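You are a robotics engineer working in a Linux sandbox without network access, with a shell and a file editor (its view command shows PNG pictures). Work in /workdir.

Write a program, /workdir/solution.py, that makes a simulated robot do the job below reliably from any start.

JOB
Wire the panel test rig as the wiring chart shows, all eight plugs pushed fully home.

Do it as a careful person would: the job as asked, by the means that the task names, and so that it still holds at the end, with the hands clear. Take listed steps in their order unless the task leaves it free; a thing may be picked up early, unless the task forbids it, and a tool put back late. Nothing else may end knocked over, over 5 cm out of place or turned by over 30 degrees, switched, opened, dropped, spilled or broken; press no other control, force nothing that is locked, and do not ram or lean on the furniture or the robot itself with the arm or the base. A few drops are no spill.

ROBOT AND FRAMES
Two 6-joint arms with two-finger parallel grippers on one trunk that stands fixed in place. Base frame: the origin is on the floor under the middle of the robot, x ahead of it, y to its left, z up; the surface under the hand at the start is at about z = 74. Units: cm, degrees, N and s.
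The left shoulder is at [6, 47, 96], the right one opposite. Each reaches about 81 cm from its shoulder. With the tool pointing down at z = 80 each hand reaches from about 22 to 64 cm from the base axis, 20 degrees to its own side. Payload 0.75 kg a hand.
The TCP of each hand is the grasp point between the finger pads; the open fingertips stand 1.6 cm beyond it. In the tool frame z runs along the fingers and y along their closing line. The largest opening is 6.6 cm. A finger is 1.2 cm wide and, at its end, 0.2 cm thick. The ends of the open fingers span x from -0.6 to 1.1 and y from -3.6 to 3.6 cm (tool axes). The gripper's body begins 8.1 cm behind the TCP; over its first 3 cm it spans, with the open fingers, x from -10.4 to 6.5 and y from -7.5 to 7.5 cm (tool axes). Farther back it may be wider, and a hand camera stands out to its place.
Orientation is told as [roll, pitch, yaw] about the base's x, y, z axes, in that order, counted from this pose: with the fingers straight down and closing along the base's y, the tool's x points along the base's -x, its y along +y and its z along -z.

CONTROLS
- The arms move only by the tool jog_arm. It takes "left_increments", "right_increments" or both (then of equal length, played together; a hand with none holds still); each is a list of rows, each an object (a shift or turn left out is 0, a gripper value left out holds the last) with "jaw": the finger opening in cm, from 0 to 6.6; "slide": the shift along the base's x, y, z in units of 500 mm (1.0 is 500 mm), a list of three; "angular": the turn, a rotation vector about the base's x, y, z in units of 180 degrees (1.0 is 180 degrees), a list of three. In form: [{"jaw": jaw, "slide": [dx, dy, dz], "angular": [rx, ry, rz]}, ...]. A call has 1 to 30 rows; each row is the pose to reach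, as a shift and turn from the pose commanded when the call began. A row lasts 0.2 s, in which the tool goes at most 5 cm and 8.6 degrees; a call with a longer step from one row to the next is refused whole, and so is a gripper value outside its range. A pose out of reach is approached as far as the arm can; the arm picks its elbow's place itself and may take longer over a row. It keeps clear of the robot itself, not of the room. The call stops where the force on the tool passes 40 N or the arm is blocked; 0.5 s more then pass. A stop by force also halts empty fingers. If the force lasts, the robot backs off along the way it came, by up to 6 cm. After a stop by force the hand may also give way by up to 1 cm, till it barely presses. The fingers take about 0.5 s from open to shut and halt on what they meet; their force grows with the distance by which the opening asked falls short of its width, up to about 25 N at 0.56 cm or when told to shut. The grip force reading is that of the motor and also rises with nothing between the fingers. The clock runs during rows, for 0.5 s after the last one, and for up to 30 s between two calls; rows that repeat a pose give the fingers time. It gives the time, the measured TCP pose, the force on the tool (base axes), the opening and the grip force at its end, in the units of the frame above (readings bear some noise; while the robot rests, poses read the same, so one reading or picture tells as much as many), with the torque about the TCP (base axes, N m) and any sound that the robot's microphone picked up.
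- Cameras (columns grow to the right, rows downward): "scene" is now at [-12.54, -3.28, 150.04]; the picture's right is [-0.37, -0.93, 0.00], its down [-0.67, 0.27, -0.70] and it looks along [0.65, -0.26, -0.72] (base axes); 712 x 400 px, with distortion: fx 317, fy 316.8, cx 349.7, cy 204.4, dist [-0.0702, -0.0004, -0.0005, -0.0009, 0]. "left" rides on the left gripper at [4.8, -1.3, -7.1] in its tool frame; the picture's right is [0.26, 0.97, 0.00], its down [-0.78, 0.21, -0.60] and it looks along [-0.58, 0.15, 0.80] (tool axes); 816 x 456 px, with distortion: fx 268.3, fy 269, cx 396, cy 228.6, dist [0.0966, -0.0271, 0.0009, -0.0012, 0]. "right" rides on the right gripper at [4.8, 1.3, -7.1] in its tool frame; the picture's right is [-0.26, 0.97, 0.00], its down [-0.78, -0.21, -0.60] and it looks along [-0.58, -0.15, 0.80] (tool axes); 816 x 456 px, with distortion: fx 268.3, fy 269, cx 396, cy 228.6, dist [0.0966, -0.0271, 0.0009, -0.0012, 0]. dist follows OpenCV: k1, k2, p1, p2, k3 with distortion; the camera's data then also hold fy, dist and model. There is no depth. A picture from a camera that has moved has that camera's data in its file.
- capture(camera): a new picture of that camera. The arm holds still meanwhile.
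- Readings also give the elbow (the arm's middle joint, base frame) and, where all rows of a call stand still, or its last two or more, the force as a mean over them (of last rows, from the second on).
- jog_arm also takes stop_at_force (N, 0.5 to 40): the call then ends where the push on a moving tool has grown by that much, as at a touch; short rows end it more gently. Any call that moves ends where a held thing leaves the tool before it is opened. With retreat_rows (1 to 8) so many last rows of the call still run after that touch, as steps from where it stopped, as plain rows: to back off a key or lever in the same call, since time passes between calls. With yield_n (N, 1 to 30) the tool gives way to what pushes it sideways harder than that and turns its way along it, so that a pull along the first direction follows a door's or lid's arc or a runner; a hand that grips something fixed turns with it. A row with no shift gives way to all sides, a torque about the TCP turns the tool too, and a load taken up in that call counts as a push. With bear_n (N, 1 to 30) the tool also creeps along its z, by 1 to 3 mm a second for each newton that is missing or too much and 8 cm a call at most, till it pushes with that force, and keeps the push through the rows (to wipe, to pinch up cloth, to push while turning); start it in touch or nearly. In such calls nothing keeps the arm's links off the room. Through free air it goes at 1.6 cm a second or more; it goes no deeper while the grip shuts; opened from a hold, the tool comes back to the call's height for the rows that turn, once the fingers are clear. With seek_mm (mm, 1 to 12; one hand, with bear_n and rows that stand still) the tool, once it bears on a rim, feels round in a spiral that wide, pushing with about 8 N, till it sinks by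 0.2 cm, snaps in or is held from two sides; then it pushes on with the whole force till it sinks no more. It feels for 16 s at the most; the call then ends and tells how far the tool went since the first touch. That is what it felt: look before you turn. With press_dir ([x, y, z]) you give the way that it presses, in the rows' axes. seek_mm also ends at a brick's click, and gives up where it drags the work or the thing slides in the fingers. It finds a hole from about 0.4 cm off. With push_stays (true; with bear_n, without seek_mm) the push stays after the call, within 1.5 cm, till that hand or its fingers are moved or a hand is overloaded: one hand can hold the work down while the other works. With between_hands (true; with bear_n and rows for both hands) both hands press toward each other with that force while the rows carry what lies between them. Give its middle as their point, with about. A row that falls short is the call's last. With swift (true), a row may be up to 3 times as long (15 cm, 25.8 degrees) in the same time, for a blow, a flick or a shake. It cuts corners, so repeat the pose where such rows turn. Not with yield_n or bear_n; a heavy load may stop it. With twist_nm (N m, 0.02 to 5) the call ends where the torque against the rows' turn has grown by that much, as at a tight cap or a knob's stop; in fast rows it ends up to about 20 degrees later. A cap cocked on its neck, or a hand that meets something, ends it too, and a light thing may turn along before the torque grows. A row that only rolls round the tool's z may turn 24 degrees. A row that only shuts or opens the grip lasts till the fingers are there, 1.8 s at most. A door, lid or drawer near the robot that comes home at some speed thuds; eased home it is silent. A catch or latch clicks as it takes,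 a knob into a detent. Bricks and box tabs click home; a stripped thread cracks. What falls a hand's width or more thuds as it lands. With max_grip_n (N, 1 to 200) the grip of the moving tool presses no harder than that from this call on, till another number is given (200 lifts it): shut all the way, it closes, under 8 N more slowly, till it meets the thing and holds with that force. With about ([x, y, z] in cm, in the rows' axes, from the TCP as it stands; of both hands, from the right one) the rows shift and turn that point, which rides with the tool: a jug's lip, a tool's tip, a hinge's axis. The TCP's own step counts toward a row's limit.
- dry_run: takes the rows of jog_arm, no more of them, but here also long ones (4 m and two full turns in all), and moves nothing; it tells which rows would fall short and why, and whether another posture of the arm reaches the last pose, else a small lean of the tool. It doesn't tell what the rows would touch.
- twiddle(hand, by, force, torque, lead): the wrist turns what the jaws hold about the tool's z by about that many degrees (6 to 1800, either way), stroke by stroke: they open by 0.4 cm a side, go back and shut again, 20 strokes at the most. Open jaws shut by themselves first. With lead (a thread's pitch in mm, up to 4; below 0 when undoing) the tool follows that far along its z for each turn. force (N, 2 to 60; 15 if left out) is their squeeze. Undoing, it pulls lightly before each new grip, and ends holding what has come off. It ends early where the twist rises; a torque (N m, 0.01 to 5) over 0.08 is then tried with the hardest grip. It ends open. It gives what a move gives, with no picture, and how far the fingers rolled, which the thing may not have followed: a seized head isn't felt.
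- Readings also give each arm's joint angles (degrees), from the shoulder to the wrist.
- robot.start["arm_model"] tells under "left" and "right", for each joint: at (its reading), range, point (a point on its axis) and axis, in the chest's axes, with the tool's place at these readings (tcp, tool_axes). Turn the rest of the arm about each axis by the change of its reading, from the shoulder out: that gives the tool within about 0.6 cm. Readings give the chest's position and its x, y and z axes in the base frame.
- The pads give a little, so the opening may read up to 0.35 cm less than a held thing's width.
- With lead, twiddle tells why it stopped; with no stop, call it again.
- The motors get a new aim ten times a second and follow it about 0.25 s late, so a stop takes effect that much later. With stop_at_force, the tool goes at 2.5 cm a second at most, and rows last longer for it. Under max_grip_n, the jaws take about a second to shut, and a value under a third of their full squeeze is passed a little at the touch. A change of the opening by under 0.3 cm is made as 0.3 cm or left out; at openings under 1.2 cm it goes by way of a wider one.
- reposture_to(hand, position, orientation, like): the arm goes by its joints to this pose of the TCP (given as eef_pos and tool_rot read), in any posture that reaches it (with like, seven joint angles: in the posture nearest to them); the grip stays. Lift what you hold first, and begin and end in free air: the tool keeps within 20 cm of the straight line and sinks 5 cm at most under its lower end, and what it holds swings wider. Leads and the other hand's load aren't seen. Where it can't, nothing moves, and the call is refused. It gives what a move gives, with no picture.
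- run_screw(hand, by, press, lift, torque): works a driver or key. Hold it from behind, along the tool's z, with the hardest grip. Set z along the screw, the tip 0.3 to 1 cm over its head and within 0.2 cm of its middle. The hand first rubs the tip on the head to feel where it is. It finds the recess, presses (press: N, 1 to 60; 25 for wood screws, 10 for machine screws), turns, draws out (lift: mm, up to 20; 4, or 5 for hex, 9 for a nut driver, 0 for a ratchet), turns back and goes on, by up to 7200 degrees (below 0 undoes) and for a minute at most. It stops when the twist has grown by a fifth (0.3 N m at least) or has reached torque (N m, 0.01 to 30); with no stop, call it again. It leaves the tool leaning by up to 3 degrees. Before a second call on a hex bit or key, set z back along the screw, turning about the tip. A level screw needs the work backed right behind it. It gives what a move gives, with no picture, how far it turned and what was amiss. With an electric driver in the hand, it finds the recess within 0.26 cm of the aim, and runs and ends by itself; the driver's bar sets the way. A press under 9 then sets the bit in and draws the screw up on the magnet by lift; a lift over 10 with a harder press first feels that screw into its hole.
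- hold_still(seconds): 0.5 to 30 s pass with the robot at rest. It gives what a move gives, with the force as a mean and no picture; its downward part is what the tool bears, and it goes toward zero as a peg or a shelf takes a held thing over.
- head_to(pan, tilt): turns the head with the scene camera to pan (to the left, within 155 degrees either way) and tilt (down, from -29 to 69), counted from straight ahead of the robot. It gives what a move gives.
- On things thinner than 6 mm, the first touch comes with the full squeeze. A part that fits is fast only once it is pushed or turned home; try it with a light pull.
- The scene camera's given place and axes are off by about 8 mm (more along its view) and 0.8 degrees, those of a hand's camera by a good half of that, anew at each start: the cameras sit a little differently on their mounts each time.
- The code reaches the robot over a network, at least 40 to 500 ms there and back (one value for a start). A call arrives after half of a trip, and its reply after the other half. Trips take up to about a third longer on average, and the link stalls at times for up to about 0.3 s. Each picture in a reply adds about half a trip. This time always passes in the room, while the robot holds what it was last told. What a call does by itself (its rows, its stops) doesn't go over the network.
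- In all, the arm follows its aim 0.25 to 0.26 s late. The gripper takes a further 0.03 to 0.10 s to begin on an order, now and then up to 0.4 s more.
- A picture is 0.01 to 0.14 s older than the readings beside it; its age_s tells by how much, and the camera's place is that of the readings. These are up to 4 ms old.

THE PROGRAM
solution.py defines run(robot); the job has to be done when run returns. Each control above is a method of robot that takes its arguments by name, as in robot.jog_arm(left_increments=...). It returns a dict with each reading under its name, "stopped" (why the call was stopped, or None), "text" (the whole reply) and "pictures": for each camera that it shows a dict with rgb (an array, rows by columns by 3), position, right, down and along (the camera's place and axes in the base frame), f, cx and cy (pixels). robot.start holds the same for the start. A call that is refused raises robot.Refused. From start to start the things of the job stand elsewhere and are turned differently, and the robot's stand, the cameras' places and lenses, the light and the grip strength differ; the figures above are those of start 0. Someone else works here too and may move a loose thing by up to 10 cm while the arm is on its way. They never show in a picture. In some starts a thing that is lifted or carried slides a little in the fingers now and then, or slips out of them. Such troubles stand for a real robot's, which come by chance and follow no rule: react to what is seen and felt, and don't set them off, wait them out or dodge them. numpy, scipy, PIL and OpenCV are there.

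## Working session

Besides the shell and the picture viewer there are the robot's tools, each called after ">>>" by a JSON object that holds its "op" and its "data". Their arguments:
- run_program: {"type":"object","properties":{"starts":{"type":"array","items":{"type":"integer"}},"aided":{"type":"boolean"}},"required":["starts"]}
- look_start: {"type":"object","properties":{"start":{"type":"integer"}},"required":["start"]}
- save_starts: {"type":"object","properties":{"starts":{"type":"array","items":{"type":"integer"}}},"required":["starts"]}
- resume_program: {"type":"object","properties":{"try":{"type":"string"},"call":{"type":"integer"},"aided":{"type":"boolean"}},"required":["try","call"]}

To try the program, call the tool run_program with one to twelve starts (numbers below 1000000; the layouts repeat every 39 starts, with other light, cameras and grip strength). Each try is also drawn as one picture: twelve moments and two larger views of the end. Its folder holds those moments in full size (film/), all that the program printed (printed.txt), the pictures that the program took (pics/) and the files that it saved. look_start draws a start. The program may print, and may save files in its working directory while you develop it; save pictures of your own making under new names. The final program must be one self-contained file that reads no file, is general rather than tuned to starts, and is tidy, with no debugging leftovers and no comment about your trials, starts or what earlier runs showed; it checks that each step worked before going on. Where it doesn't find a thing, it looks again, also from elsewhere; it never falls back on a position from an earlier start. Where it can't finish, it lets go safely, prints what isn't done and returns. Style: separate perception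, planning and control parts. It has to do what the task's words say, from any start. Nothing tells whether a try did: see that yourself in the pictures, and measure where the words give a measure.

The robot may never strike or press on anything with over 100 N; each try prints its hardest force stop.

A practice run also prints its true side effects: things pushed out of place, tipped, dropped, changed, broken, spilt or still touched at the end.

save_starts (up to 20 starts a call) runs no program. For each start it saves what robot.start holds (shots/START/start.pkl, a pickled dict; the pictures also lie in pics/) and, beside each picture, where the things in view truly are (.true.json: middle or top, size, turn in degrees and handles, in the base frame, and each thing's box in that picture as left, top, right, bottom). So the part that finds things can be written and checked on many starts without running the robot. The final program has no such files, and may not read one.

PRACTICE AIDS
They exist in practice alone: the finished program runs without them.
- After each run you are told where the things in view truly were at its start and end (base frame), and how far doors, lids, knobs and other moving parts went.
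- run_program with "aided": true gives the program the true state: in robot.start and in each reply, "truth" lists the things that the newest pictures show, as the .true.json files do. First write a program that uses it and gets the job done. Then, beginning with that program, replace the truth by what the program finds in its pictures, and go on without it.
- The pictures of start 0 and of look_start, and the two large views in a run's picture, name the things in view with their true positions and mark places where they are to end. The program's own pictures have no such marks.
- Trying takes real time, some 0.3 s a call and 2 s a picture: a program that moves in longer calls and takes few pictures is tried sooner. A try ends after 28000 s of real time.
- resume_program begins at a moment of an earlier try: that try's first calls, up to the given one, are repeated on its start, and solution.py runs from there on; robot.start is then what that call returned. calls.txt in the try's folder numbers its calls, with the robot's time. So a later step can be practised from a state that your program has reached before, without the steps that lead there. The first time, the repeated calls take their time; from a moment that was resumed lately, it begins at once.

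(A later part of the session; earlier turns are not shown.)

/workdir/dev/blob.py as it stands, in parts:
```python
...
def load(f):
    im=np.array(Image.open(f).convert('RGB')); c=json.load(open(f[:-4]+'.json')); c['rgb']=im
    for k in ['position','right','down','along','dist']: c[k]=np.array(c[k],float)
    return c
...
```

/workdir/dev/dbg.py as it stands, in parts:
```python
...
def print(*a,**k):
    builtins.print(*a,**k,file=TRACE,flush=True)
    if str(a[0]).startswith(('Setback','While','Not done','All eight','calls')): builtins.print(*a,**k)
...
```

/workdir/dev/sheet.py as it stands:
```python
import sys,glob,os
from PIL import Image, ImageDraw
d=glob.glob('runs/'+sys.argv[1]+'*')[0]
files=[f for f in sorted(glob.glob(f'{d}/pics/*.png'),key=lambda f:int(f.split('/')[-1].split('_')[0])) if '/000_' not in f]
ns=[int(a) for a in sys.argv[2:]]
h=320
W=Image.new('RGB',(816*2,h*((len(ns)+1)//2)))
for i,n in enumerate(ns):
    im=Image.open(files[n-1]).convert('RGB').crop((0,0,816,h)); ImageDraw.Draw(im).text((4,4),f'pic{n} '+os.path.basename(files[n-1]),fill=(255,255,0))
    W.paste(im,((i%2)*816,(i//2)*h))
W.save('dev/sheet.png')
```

```bash
cd /workdir; grep -v -E "^   #[0-9]+ pic|inspect|While|creep|heldfit" runs/035_start162/trace.txt | sed -E 's/survey .*/survey/' | cut -c1-175 | sed -n 8,95p
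```

```text
   #34 press True -0.82/8 -0.66/7 -0.54/16 -0.45/18 -0.13/17* 0.00/2 (0.00 9.01 3.20 | 0.2 -0.4 -0.2) 1.18
#41 t=68 pic13 survey
MOVE white right lean 20 (-6.47 -4.55 0.60 | -0.1 0.0 -0.4) -> (0.00 -7.20 3.20 | 0.0 0.0 0.0) end 0
   hover (-6.49 -4.50 0.59 | -0.1 0.2 -0.1) q1.00 TRUE (-7.87 -4.48 0.60|0 90) (-7.81 -13.48 0.60|0 90)
   #47 took gap 1.47 held [ 0.    0.36  0.   -0.28  0.   -0.11]
   held change [-0.    1.28  0.   -0.04  0.   -0.07] plug (-2.26 -7.22 3.03 | -0.0 0.8 -0.0) TRUE (-3.52 -7.21 3.00|0 90) (-7.81 -13.48 0.60|0 90)
   #60 press True -0.75/9 -0.64/11 -0.52/14 -0.48/17 -0.06/16* -0.03/1 (-0.03 -7.19 3.19 | 0.1 -0.4 -0.1) 1.47
#67 t=111 pic18 survey
MOVE blue right lean 30 (-6.45 22.50 0.60 | -0.1 0.1 -0.2) -> (-15.16 10.35 0.60 | 0.0 0.0 -27.7) end None
   hover (-6.48 22.50 0.59 | 0.1 0.3 0.2) q1.00 TRUE (-8.00 31.52 0.60|0 90) (-7.94 22.52 0.60|0 90)
   #73 took gap 2.5 held [ 0.    0.39  0.   -0.15  0.   -0.37]
DROP blue (-14.03 11.13 5.87 | -1.4 -0.2 -25.0)
Setback: staged drop.
#87 t=150 pic23 survey
MOVE blue left lean 30 (-6.59 31.12 0.60 | -0.0 0.1 -1.4) -> (-10.01 21.86 0.60 | 0.0 0.0 -5.7) end None
   hover (-6.46 31.55 0.59 | -0.1 0.3 -0.5) q1.00 TRUE (-8.00 31.52 0.60|0 90) (-11.25 17.26 0.60|-23 90)
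   #93 took gap 2.5 held [ 0.    0.45  0.   -0.33  0.   -0.36]
#100 t=175 pic26 survey
MOVE blue right lean 20 (-10.03 16.97 0.60 | 0.1 0.1 -12.8) -> (-5.07 -2.43 0.60 | 0.0 0.0 -17.8) end None
   hover (-10.09 16.89 0.60 | 0.1 -0.0 -12.8) q0.99 TRUE (-11.34 22.06 0.60|-21 90) (-11.55 17.26 0.60|-12 90)
   #106 took gap 2.5 held [ 0.   -0.03  0.   -0.12  0.   -0.13]
#113 t=201 pic29 survey
MOVE blue right lean 20 (-8.91 22.57 0.60 | 0.1 -0.0 39.4) -> (-5.01 2.86 0.60 | 0.0 0.0 -5.9) end None
   hover (-9.02 22.58 0.60 | -0.1 -0.0 41.1) q0.98 TRUE (-10.13 21.68 0.60|41 90) (-6.32 -1.95 0.60|-21 90)
   #119 took gap 2.5 held [ 0.   -0.23  0.   -0.06  0.    0.04]
DROP blue (-4.91 4.11 6.38 | -1.5 -0.4 -3.3)
Setback: staged drop.
#133 t=241 pic34 survey
MOVE blue right lean 20 (-5.11 -2.46 0.60 | 0.2 0.2 -21.5) -> (-12.64 -9.61 0.60 | 0.0 0.0 -26.0) end None
   hover (-5.07 -2.47 0.60 | -0.0 0.1 -21.1) q1.00 TRUE (-6.95 11.44 0.60|4 90) (-6.42 -1.86 0.60|-20 90)
   #139 took gap 2.5 held [ 0.    0.15  0.   -0.18  0.   -0.12]
DROP blue (-12.32 -9.38 3.83 | 0.2 -0.2 -26.1)
Setback: staged drop.
#153 t=281 pic39 survey
MOVE blue right lean 30 (-5.43 11.69 0.60 | -0.0 0.1 8.7) -> (0.00 -1.80 3.20 | 0.0 0.0 0.0) end 0
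   hover (-5.50 11.59 0.59 | -0.1 0.2 7.4) q1.00 TRUE (-6.95 11.44 0.60|7 90) (-12.03 -7.15 0.60|-38 88)
Setback: the fingers do not hold the blue plug.
#174 t=327 pic44 survey
MOVE blue right lean 20 (-5.16 9.28 0.60 | -0.0 0.1 6.0) -> (0.00 -1.80 3.20 | 0.0 0.0 0.0) end 0
   hover (-5.20 9.11 0.60 | -0.1 -0.0 3.5) q0.95 TRUE (-6.61 9.04 0.60|3 90) (-12.03 -7.15 0.60|-38 88)
Setback: the fingers do not hold the blue plug.
   #184 ["right hand out of reach, approached as far as the arm can: row 1 (row 1: the arm can't take that pose from this posture; short by 0.0 cm and 3.0 degrees)"]
#194 t=371 pic49 survey
MOVE blue right lean 30 (-5.36 7.42 0.60 | 0.0 0.0 -2.7) -> (0.00 -1.80 3.20 | 0.0 0.0 0.0) end 0
   hover (-5.41 7.32 0.60 | -0.0 0.1 -4.2) q0.90 TRUE (-6.88 7.44 0.60|-4 90) (-12.03 -7.15 0.60|-38 88)
Setback: the fingers do not hold the blue plug.
#213 t=413 pic54 survey
MOVE blue right lean 20 (-5.66 6.16 0.60 | 0.0 0.0 -10.1) -> (0.00 -1.80 3.20 | 0.0 0.0 0.0) end 0
   hover (-5.72 6.08 0.60 | 0.1 0.1 -10.6) q0.85 TRUE (-7.16 6.33 0.60|-11 90) (-12.03 -7.15 0.60|-38 88)
Setback: the fingers do not hold the blue plug.
#232 t=455 pic59 survey
MOVE blue right lean 30 (-5.92 5.08 0.60 | -0.0 0.0 -13.8) -> (0.00 -1.80 3.20 | 0.0 0.0 0.0) end 0
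   hover (-5.93 4.99 0.59 | 0.1 0.2 -14.3) q0.88 TRUE (-7.34 5.33 0.60|-14 90) (-12.03 -7.15 0.60|-38 88)
   #239 ['stopped in row 1 (right hand): the force on the tool passed its limit at 40 N (the readings are from after the stop); the commanded pose is now the measured one']
Setback: the fingers do not hold the blue plug.
#252 t=494 pic64 survey
MOVE red right lean 30 (-4.30 7.61 0.65 | -0.1 0.0 19.4) -> (0.00 27.50 3.20 | 30.0 0.0 0.0) end 0
   hover (-4.36 7.59 0.65 | -0.5 0.1 19.0) q0.93 TRUE (-5.67 7.16 0.70|117 90) (-1.41 9.03 3.20|0 91)
   #261 took gap 1.22 held [ 0.    0.02  0.   -0.08  0.   -0.14]
   #262 ['heard: pop']
DROP red (-5.21 25.85 3.23 | 27.8 3.4 0.2)
Setback: staged drop.
#277 t=542 pic70 survey
MOVE red right lean 20 (-6.67 23.97 0.65 | -0.1 0.0 58.7) -> (0.00 9.00 3.20 | 0.0 0.0 0.0) end 1
   hover (-6.68 24.00 0.65 | -0.2 0.1 58.9) q0.83 TRUE (-7.45 22.83 0.60|220 90) (-6.25 28.45 0.70|237 90)
   #283 took gap 1.18 held [ 0.    0.67  0.   -0.27  0.   -0.24]
   held change [-0.04 -0.36  0.03  0.07  0.   -0.06] plug (-2.55 8.70 2.67 | -0.6 0.2 -0.5) TRUE (-3.90 8.79 2.70|-55 89) (-7.52 27.23 0.60|-54 90)
   #297 press True -0.78/6 -0.69/14 -0.55/14 -0.49/17 -0.39/24 0.04/24* 0.03/6 (0.03 9.03 3.20 | 0.1 -0.3 -0.1) 1.18
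#304 t=588 pic75 survey
MOVE red right lean 30 (-6.97 28.46 0.65 | -0.1 0.0 71.9) -> (0.00 27.50 3.20 | 30.0 0.0 0.0) end 0
   hover (-7.08 28.43 0.65 | -0.4 0.1 73.3) q0.98 TRUE (-1.41 9.03 3.20|189 90) (-7.52 27.13 0.60|-27 90)
   #310 took gap 1.18 held [ 0.    0.04  0.    0.01  0.   -0.01]
   held change [-0.07  0.37  0.06  0.06  0.   -0.16] plug (-2.58 27.90 2.72 | 30.0 0.5 0.2) TRUE (-1.41 9.03 3.20|163 90) (-4.14 27.89 2.70|2 89)
   #323 press True -0.74/11 -0.58/15 -0.49/16 -0.11/16 0.13/31* 0.13/4 (0.13 27.62 3.09 | 29.9 -0.1 0.1) 1.18
#330 t=635 pic80 survey
MOVE yellow right lean 20 (-6.53 -22.50 0.60 | -0.0 0.0 -0.5) -> (-12.62 -10.42 0.60 | 0.0 0.0 24.3) end None
   hover (-6.49 -22.49 0.60 | -0.4 0.1 -0.2) q1.00 TRUE (-7.56 -22.48 0.60|0 90) (-7.50 -31.48 0.60|0 90)
   #336 took gap 1.09 held [ 0.    0.65  0.   -0.3   0.   -0.2 ]
#343 t=661 pic83 survey
MOVE yellow right lean 20 (-6.56 -31.60 0.60 | -0.0 0.1 -18.1) -> (-10.03 -16.70 0.60 | 0.0 0.0 12.5) end None
   hover (-6.54 -31.56 0.60 | -0.4 0.1 -16.4) q1.00 TRUE (-13.46 -10.98 0.60|28 88) (-7.51 -31.18 0.60|-16 90)
   #349 took gap 1.09 held [ 0.   -0.03  0.   -0.13  0.    0.01]
DROP yellow (-9.54 -17.04 2.57 | 0.6 -0.6 12.5)
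Setback: staged drop.
#366 t=712 pic89 survey
MOVE yellow right lean 20 (-12.43 -10.60 0.60 | -0.0 0.0 25.5) -> (-15.19 8.70 0.60 | 0.0 0.0 30.2) end None
   hover (-12.54 -10.38 0.60 | -0.4 0.0 29.3) q0.96 TRUE (-13.46 -10.98 0.60|30 88) (-9.95 -17.32 0.60|36 90)
   #372 took gap 1.09 held [ 0.    0.13  0.   -0.16  0.   -0.07]
```

```bash
cd /workdir && grep -v -E "inspect|creep|heldfit" runs/035_start162/trace.txt | sed -E 's/survey .*/survey/' | cut -c1-215 | sed -n '/#372 took/,$p' | head -32; python3 dev/sheet.py 035_start162 40 45 50 60 65 71
```

```text
   #372 took gap 1.09 held [ 0.    0.13  0.   -0.16  0.   -0.07]
DROP yellow (-14.09 -10.17 6.00 | -0.1 1.0 29.5)
Setback: staged drop.
   #380 pic91 r like 0.975 ink 10.5 [-0.07  0.02  0.    0.04 -0.04  0.01] 
   #383 pic92 r like 0.984 ink 14.1 [ 0.02 -0.03 -0.07 -0.02  0.02 -0.01] 
   #386 pic93 r like 0.994 ink 2.7 [-0.08 -0.14  0.02  0.    0.   -0.02] 
   #388 pic94 l like 0.950 ink 0.5 [-0.   -0.01  0.    0.   -0.    0.01] 
   #389 pic95 r like 0.910 ink 9.6 [-0.    0.08 -0.01 -0.01 -0.    0.  ] 
#389 t=759 pic95 survey
MOVE yellow right lean 30 (-13.44 -10.88 0.60 | -0.1 0.0 25.4) -> (-15.19 8.70 0.60 | 0.0 0.0 30.2) end None
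   #391 pic96 r like 0.974 ink 8.0 [ 0.1   0.   -0.15 -0.01  0.01  0.01] 
   hover (-13.51 -10.81 0.60 | -0.4 0.2 26.1) q0.93 TRUE (-14.45 -11.40 0.60|26 88) (-9.95 -17.32 0.60|36 90)
   #395 took gap 1.09 held [0.   0.34 0.   0.06 0.   0.03]
Setback: a pose is out of the right hand's reach.
   #400 ["right hand out of reach, approached as far as the arm can: row 4 (row 4: the arm can't take that pose from this posture; short by 0.6 cm and 0.0 degrees)"]
While clearing the right hand: a pose is out of the right hand's reach.
   #402 pic97 r like 0.971 ink 11.8 [-0.01  0.    0.13  0.01 -0.04  0.02] 
Setback: a pose is out of the right hand's reach.
While clearing the right hand: a pose is out of the right hand's reach.
   #408 pic98 r like 0.980 ink 14.8 [ 0.03 -0.02 -0.    0.    0.01 -0.04] 
Setback: a pose is out of the right hand's reach.
While clearing the right hand: a pose is out of the right hand's reach.
   #414 pic99 r like 0.994 ink 2.7 [-0.01 -0.1   0.   -0.04  0.02  0.01] 
Setback: a pose is out of the right hand's reach.
While clearing the right hand: a pose is out of the right hand's reach.
   #419 pic100 l like 0.951 ink 0.5 [-0.   -0.01  0.01  0.    0.    0.01] 
Setback: a pose is out of the right hand's reach.
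While clearing the right hand: a pose is out of the right hand's reach.
   #425 pic101 r like 0.975 ink 13.0 [ 0.07  0.1   0.02  0.01 -0.04  0.01] 
Setback: a pose is out of the right hand's reach.
While clearing the right hand: a pose is out of the right hand's reach.
   #431 pic102 r like 0.978 ink 14.4 [-0.03 -0.04  0.03 -0.02  0.02 -0.  ] 
```

View /workdir/dev/sheet.png

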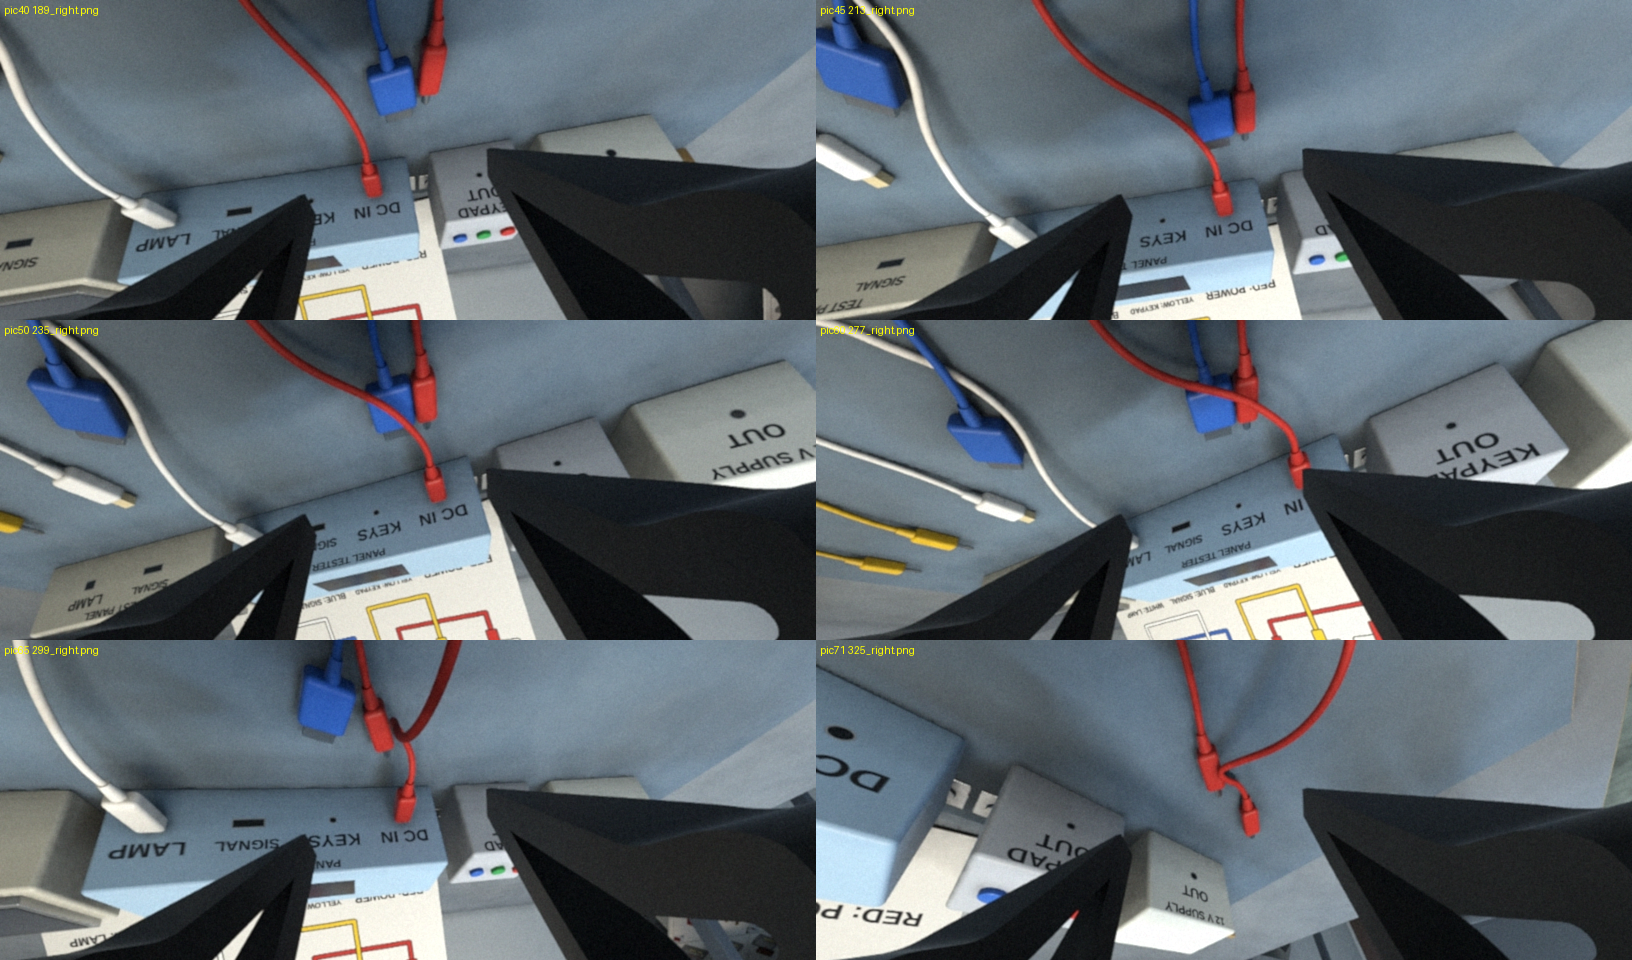

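```bash
cd /workdir && python3 - <<'E'
import pickle,numpy as np
np.set_printoptions(suppress=True,precision=1,linewidth=200)
L=pickle.load(open('runs/035_start162/log.pkl','rb'))
print(L[0][2]['arm_model']['right']['range'])
for i in list(range(386,404))+[406,412]:
    n,kw,o=L[i]
    if 'right_increments' in kw: print(i,len(kw['right_increments']),np.array(o['right_eef_pos']),np.array(o['right_tool_rot']),np.array(o['right_joint angles']),o['right_finger_gap'],o['stopped'])
E
grep -v -E "^   #[0-9]+ pic|inspect|While|creep|heldfit|held change" runs/035_start164/trace.txt | sed -E 's/survey .*/survey/' | cut -c1-175 | grep -B7 -A6 "passed its limit" | head -60
```

```text
[[-175.0, 175.0], [-104.0, 70.0], [0.0, 0.0], [2.0, 178.0], [-175.0, 175.0], [-105.0, 126.0], [-175.0, 175.0]]
387 17 [ 36.2 -18.2 106.2] [ 2.4 -5.9  9.6] [44.2  7.   0.  81.  -1.3 85.9 34.5] 6.59 None
390 14 [ 37.8 -35.5  86.9] [  0.1 -32.2  25.8] [ 17.2  -4.7   0.  143.5  26.8  10.4 -33.7] 6.59 None
392 8 [ 39.7 -35.   78.6] [ -1.5 -26.3  26. ] [ 18.6  15.3   0.  138.5  91.5   1.8 -98.2] 3.2 None
393 4 [ 40.4 -34.5  77.5] [ -1.5 -30.2  25.9] [  18.9   18.6    0.   139.3  165.6    8.3 -171.8] 3.2 None
394 4 [ 39.8 -34.5  76.7] [ -1.5 -28.8  26.4] [  19.2   19.8    0.   139.3  165.8    8.1 -172.2] 3.17 None
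395 2 [ 39.8 -34.5  76.7] [ -1.2 -28.8  26.6] [  18.9   19.8    0.   139.3  162.1    8.2 -169. ] 1.09 None
396 6 [ 37.5 -34.2  76.8] [ -1.  -28.8  26.5] [  21.2   17.6    0.   143.7  171.4   10.2 -176.1] 1.09 None
399 2 [ 37.4 -34.2  76.8] [ -1.  -28.8  26.5] [  21.2   17.6    0.   143.9  171.4   10.3 -176.2] 2.59 None
400 10 [ 36.  -34.1  81.7] [ -1.8 -29.6  27.1] [  23.2    4.7    0.   146.6  169.5    0.9 -173. ] 2.59 None
401 13 [ 51.1 -14.   85.8] [ -1.7 -17.3   1.5] [  40.4   38.9    0.    71.9  165.6  -57.5 -134.3] 2.59 None
406 4 [ 50.3 -14.   87.5] [ -2.  -16.5   1.3] [  41.    37.1    0.    71.8  166.2  -60.4 -134.3] 4.06 None
412 4 [ 50.2 -29.4  88.6] [  0.3 -17.8   0.5] [  24.6   19.7    0.    99.4  170.2  -44.8 -150. ] 5.57 None
   #209 took gap 2.49 held [ 0.    0.26  0.   -0.23  0.    0.04]
DROP blue (-5.94 0.03 6.89 | 0.1 0.1 4.4)
Setback: staged drop.
#223 t=378 pic55 survey
MOVE blue right lean 20 (-10.54 4.23 0.60 | -0.0 0.0 3.5) -> (0.00 -1.80 3.20 | 0.0 0.0 0.0) end 0
   hover (-10.57 4.23 0.60 | -0.0 0.0 3.6) q0.99 TRUE (-11.98 4.15 0.60|4 90) (-13.92 -9.81 0.60|-19 88)
   #229 took gap 2.49 held [ 0.    0.44  0.   -0.37  0.   -0.11]
   #230 ['stopped in row 3 (right hand): the force on the tool passed its limit at 40 N (the readings are from after the stop); the commanded pose is now the measured one']
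   #232 ['heard: pop']
Setback: stopped in row 3 (right hand): the force on the tool passed its limit at 40 N (the readings are from after the stop); the commanded pose is now the measured one.
#250 t=424 pic61 survey
MOVE red right lean 20 (-0.73 1.50 0.65 | 0.1 -0.0 -32.4) -> (0.00 9.00 3.20 | 0.0 0.0 0.0) end 1
   hover (-0.78 1.38 0.64 | -0.4 0.2 -32.5) q0.99 TRUE (-7.53 12.58 0.60|-14 90) (-2.01 2.18 0.70|-32 86)
   #256 ['stopped in row 4 (right hand): the force on the tool passed its limit at 47 N (the readings are from after the stop); the commanded pose is now the measured one']
Setback: stopped in row 4 (right hand): the force on the tool passed its limit at 47 N (the readings are from after the stop); the commanded pose is now the measured one.
#271 t=460 pic67 survey
MOVE red right lean 30 (-0.73 1.51 0.65 | 0.1 -0.0 -30.8) -> (0.00 9.00 3.20 | 0.0 0.0 0.0) end 1
   hover (-0.78 1.37 0.64 | -0.4 0.2 -31.5) q0.98 TRUE (-7.53 12.58 0.60|-14 90) (-2.01 2.18 0.70|-31 86)
   #277 took gap 1.2 held [ 0.    0.08  0.   -0.14  0.    0.02]
   #291 press True -0.88/9 -0.81/12 -0.73/15 -0.56/12 -0.45/21 -0.15/16* -0.11/-0 (-0.11 9.07 3.26 | -0.1 -0.1 0.0) 1.18
#298 t=500 pic72 survey
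```

```bash
cd /workdir && python3 - <<'E'
import pickle,numpy as np,glob
np.set_printoptions(suppress=True,precision=1,linewidth=200)
L=pickle.load(open('runs/035_start164/log.pkl','rb'))
for i in list(range(225,233))+list(range(251,259))+list(range(272,278)):
    n,kw,o=L[i]
    if 'right_increments' in kw: print(i,len(kw['right_increments']),np.array(kw['right_increments'][-1]['slide'])*50,np.array(o['right_eef_pos']),np.array(o['right_tool_rot']),np.array(o['right_force']),o['right_finger_gap'],o['stopped'] and 'STOP')
lo=[]
for f in sorted(glob.glob('runs/02[1-9]*/log.pkl')+glob.glob('runs/03[0-4]*/log.pkl')):
    L=pickle.load(open(f,'rb'))
    for s in ('left','right'):
        J=np.array([o[s+'_joint angles'] for _,_,o in L if s+'_joint angles' in o])
        lo.append((J[:,5].min(),np.abs(J[:,4]).max(),f[5:-8],s))
lo.sort(); print(lo[:14]); print(sorted(lo,key=lambda a:-a[1])[:10])
E
python3 dev/sheet.py 035_start164 56 62
```

```text
226 8 [ 2.9  0.6 -8. ] [ 43.2 -18.   78.4] [ -1.  -19.1   3.2] [-4.  -5.   1.4] 4.6 None
227 4 [ 0.8 -0.  -0.9] [ 44.1 -18.   77.6] [ -0.2 -19.7   2.7] [-4.1 -3.5  3.1] 4.6 None
228 4 [-0.1 -0.  -0.7] [ 44.2 -18.   77. ] [ -0.1 -19.8   2.8] [-2.4 -2.1  2.4] 4.6 None
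229 2 [0. 0. 0.] [ 44.4 -17.9  77. ] [  0.2 -20.2   2. ] [-0.3 -0.1  1.2] 2.49 None
230 13 [ 6.7 -5.9  2.6] [ 44.1 -18.1  77. ] [  0.  -19.9   1.8] [-2.  -2.1  1.4] 2.58 STOP
231 6 [-2.3  0.3  0.9] [ 43.2 -18.   78.4] [  1.8 -22.    0.9] [12.5  7.3 -2.5] 2.6 None
232 9 [1.2 0.  0.1] [ 43.1 -17.6  78.4] [ -1.3 -19.4   4.2] [-1.2 -1.6  1.5] 2.51 None
251 13 [ 14.4   3.3 -19.8] [ 50.6 -17.9  85.6] [ -0.6 -21.9 -32.8] [-5.8 -6.   0.9] 6.59 None
253 7 [ 3.4 -1.7 -6.6] [ 53.9 -19.5  79.3] [ -0.2 -20.7 -34.3] [-12.4  -6.7   4.9] 3.23 None
254 5 [ 0.2 -0.1 -1.7] [ 53.8 -18.7  78.3] [ -0.2 -20.4 -33.4] [-18.9  -8.4  11.4] 3.14 None
255 6 [ 0.3 -0.9 -1.3] [ 53.9 -18.6  78.2] [  0.3 -21.  -33.6] [-25.   -7.1  25.4] 2.91 None
256 6 [ 0.1 -1.  -1.3] [ 53.8 -18.7  78.3] [  0.2 -21.1 -33.9] [-7.1 -2.5  6.4] 3.1 STOP
272 13 [ 14.1   3.4 -19.6] [ 50.9 -18.1  86. ] [  0.2 -31.9 -32.1] [-5.3 -5.4  1.1] 6.59 None
274 7 [ 3.  -1.3 -7. ] [ 53.4 -19.   78.8] [ -0.3 -30.7 -32.2] [-6.  -4.   2.3] 3.31 None
275 4 [ 0.5 -0.4 -1.2] [ 54.  -19.4  77.8] [  0.7 -30.7 -32.9] [-4.9 -2.9  2.1] 3.31 None
276 4 [-0.1 -0.  -0.8] [ 54.  -19.5  77. ] [  0.4 -30.8 -33.5] [-6.4 -5.6  3. ] 3.31 None
277 2 [0. 0. 0.] [ 54.  -19.5  77. ] [  0.6 -30.8 -33.7] [-5.5 -5.3  2.3] 1.2 None
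[(np.float64(4.8), np.float64(81.5), '025_start105', 'right'), (np.float64(4.9), np.float64(78.8), '021_start66', 'right'), (np.float64(5.5), np.float64(76.7), '024_start87', 'right'), (np.float64(6.5), np.float64(82.1), '031_start142', 'right'), (np.float64(6.5), np.float64(85.1), '021_start46', 'right'), (np.float64(7.2), np.float64(79.9), '023_start63', 'right'), (np.float64(7.6), np.float64(62.7), '033_start150', 'right'), (np.float64(8.0), np.float64(60.9), '023_start72', 'right'), (np.float64(8.2), np.float64(65.5), '033_start142', 'right'), (np.float64(8.6), np.float64(65.0), '025_start88', 'right'), (np.float64(8.6), np.float64(75.0), '025_start100', 'right'), (np.float64(8.7), np.float64(66.7), '023_start64', 'right'), (np.float64(9.2), np.float64(73.2), '021_start61', 'right'), (np.float64(9.7), np.float64(55.1), '022_start57', 'right')]
[(np.float64(13.0), np.float64(108.2), '024_start82', 'right'), (np.float64(6.5), np.float64(85.1), '021_start46', 'right'), (np.float64(6.5), np.float64(82.1), '031_start142', 'right'), (np.float64(4.8), np.float64(81.5), '025_start105', 'right'), (np.float64(7.2), np.float64(79.9), '023_start63', 'right'), (np.float64(9.8), np.float64(78.9), '025_start89', 'right'), (np.float64(4.9), np.float64(78.8), '021_start66', 'right'), (np.float64(5.5), np.float64(76.7), '024_start87', 'right'), (np.float64(8.6), np.float64(75.0), '025_start100', 'right'), (np.float64(9.2), np.float64(73.2), '021_start61', 'right')]
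```

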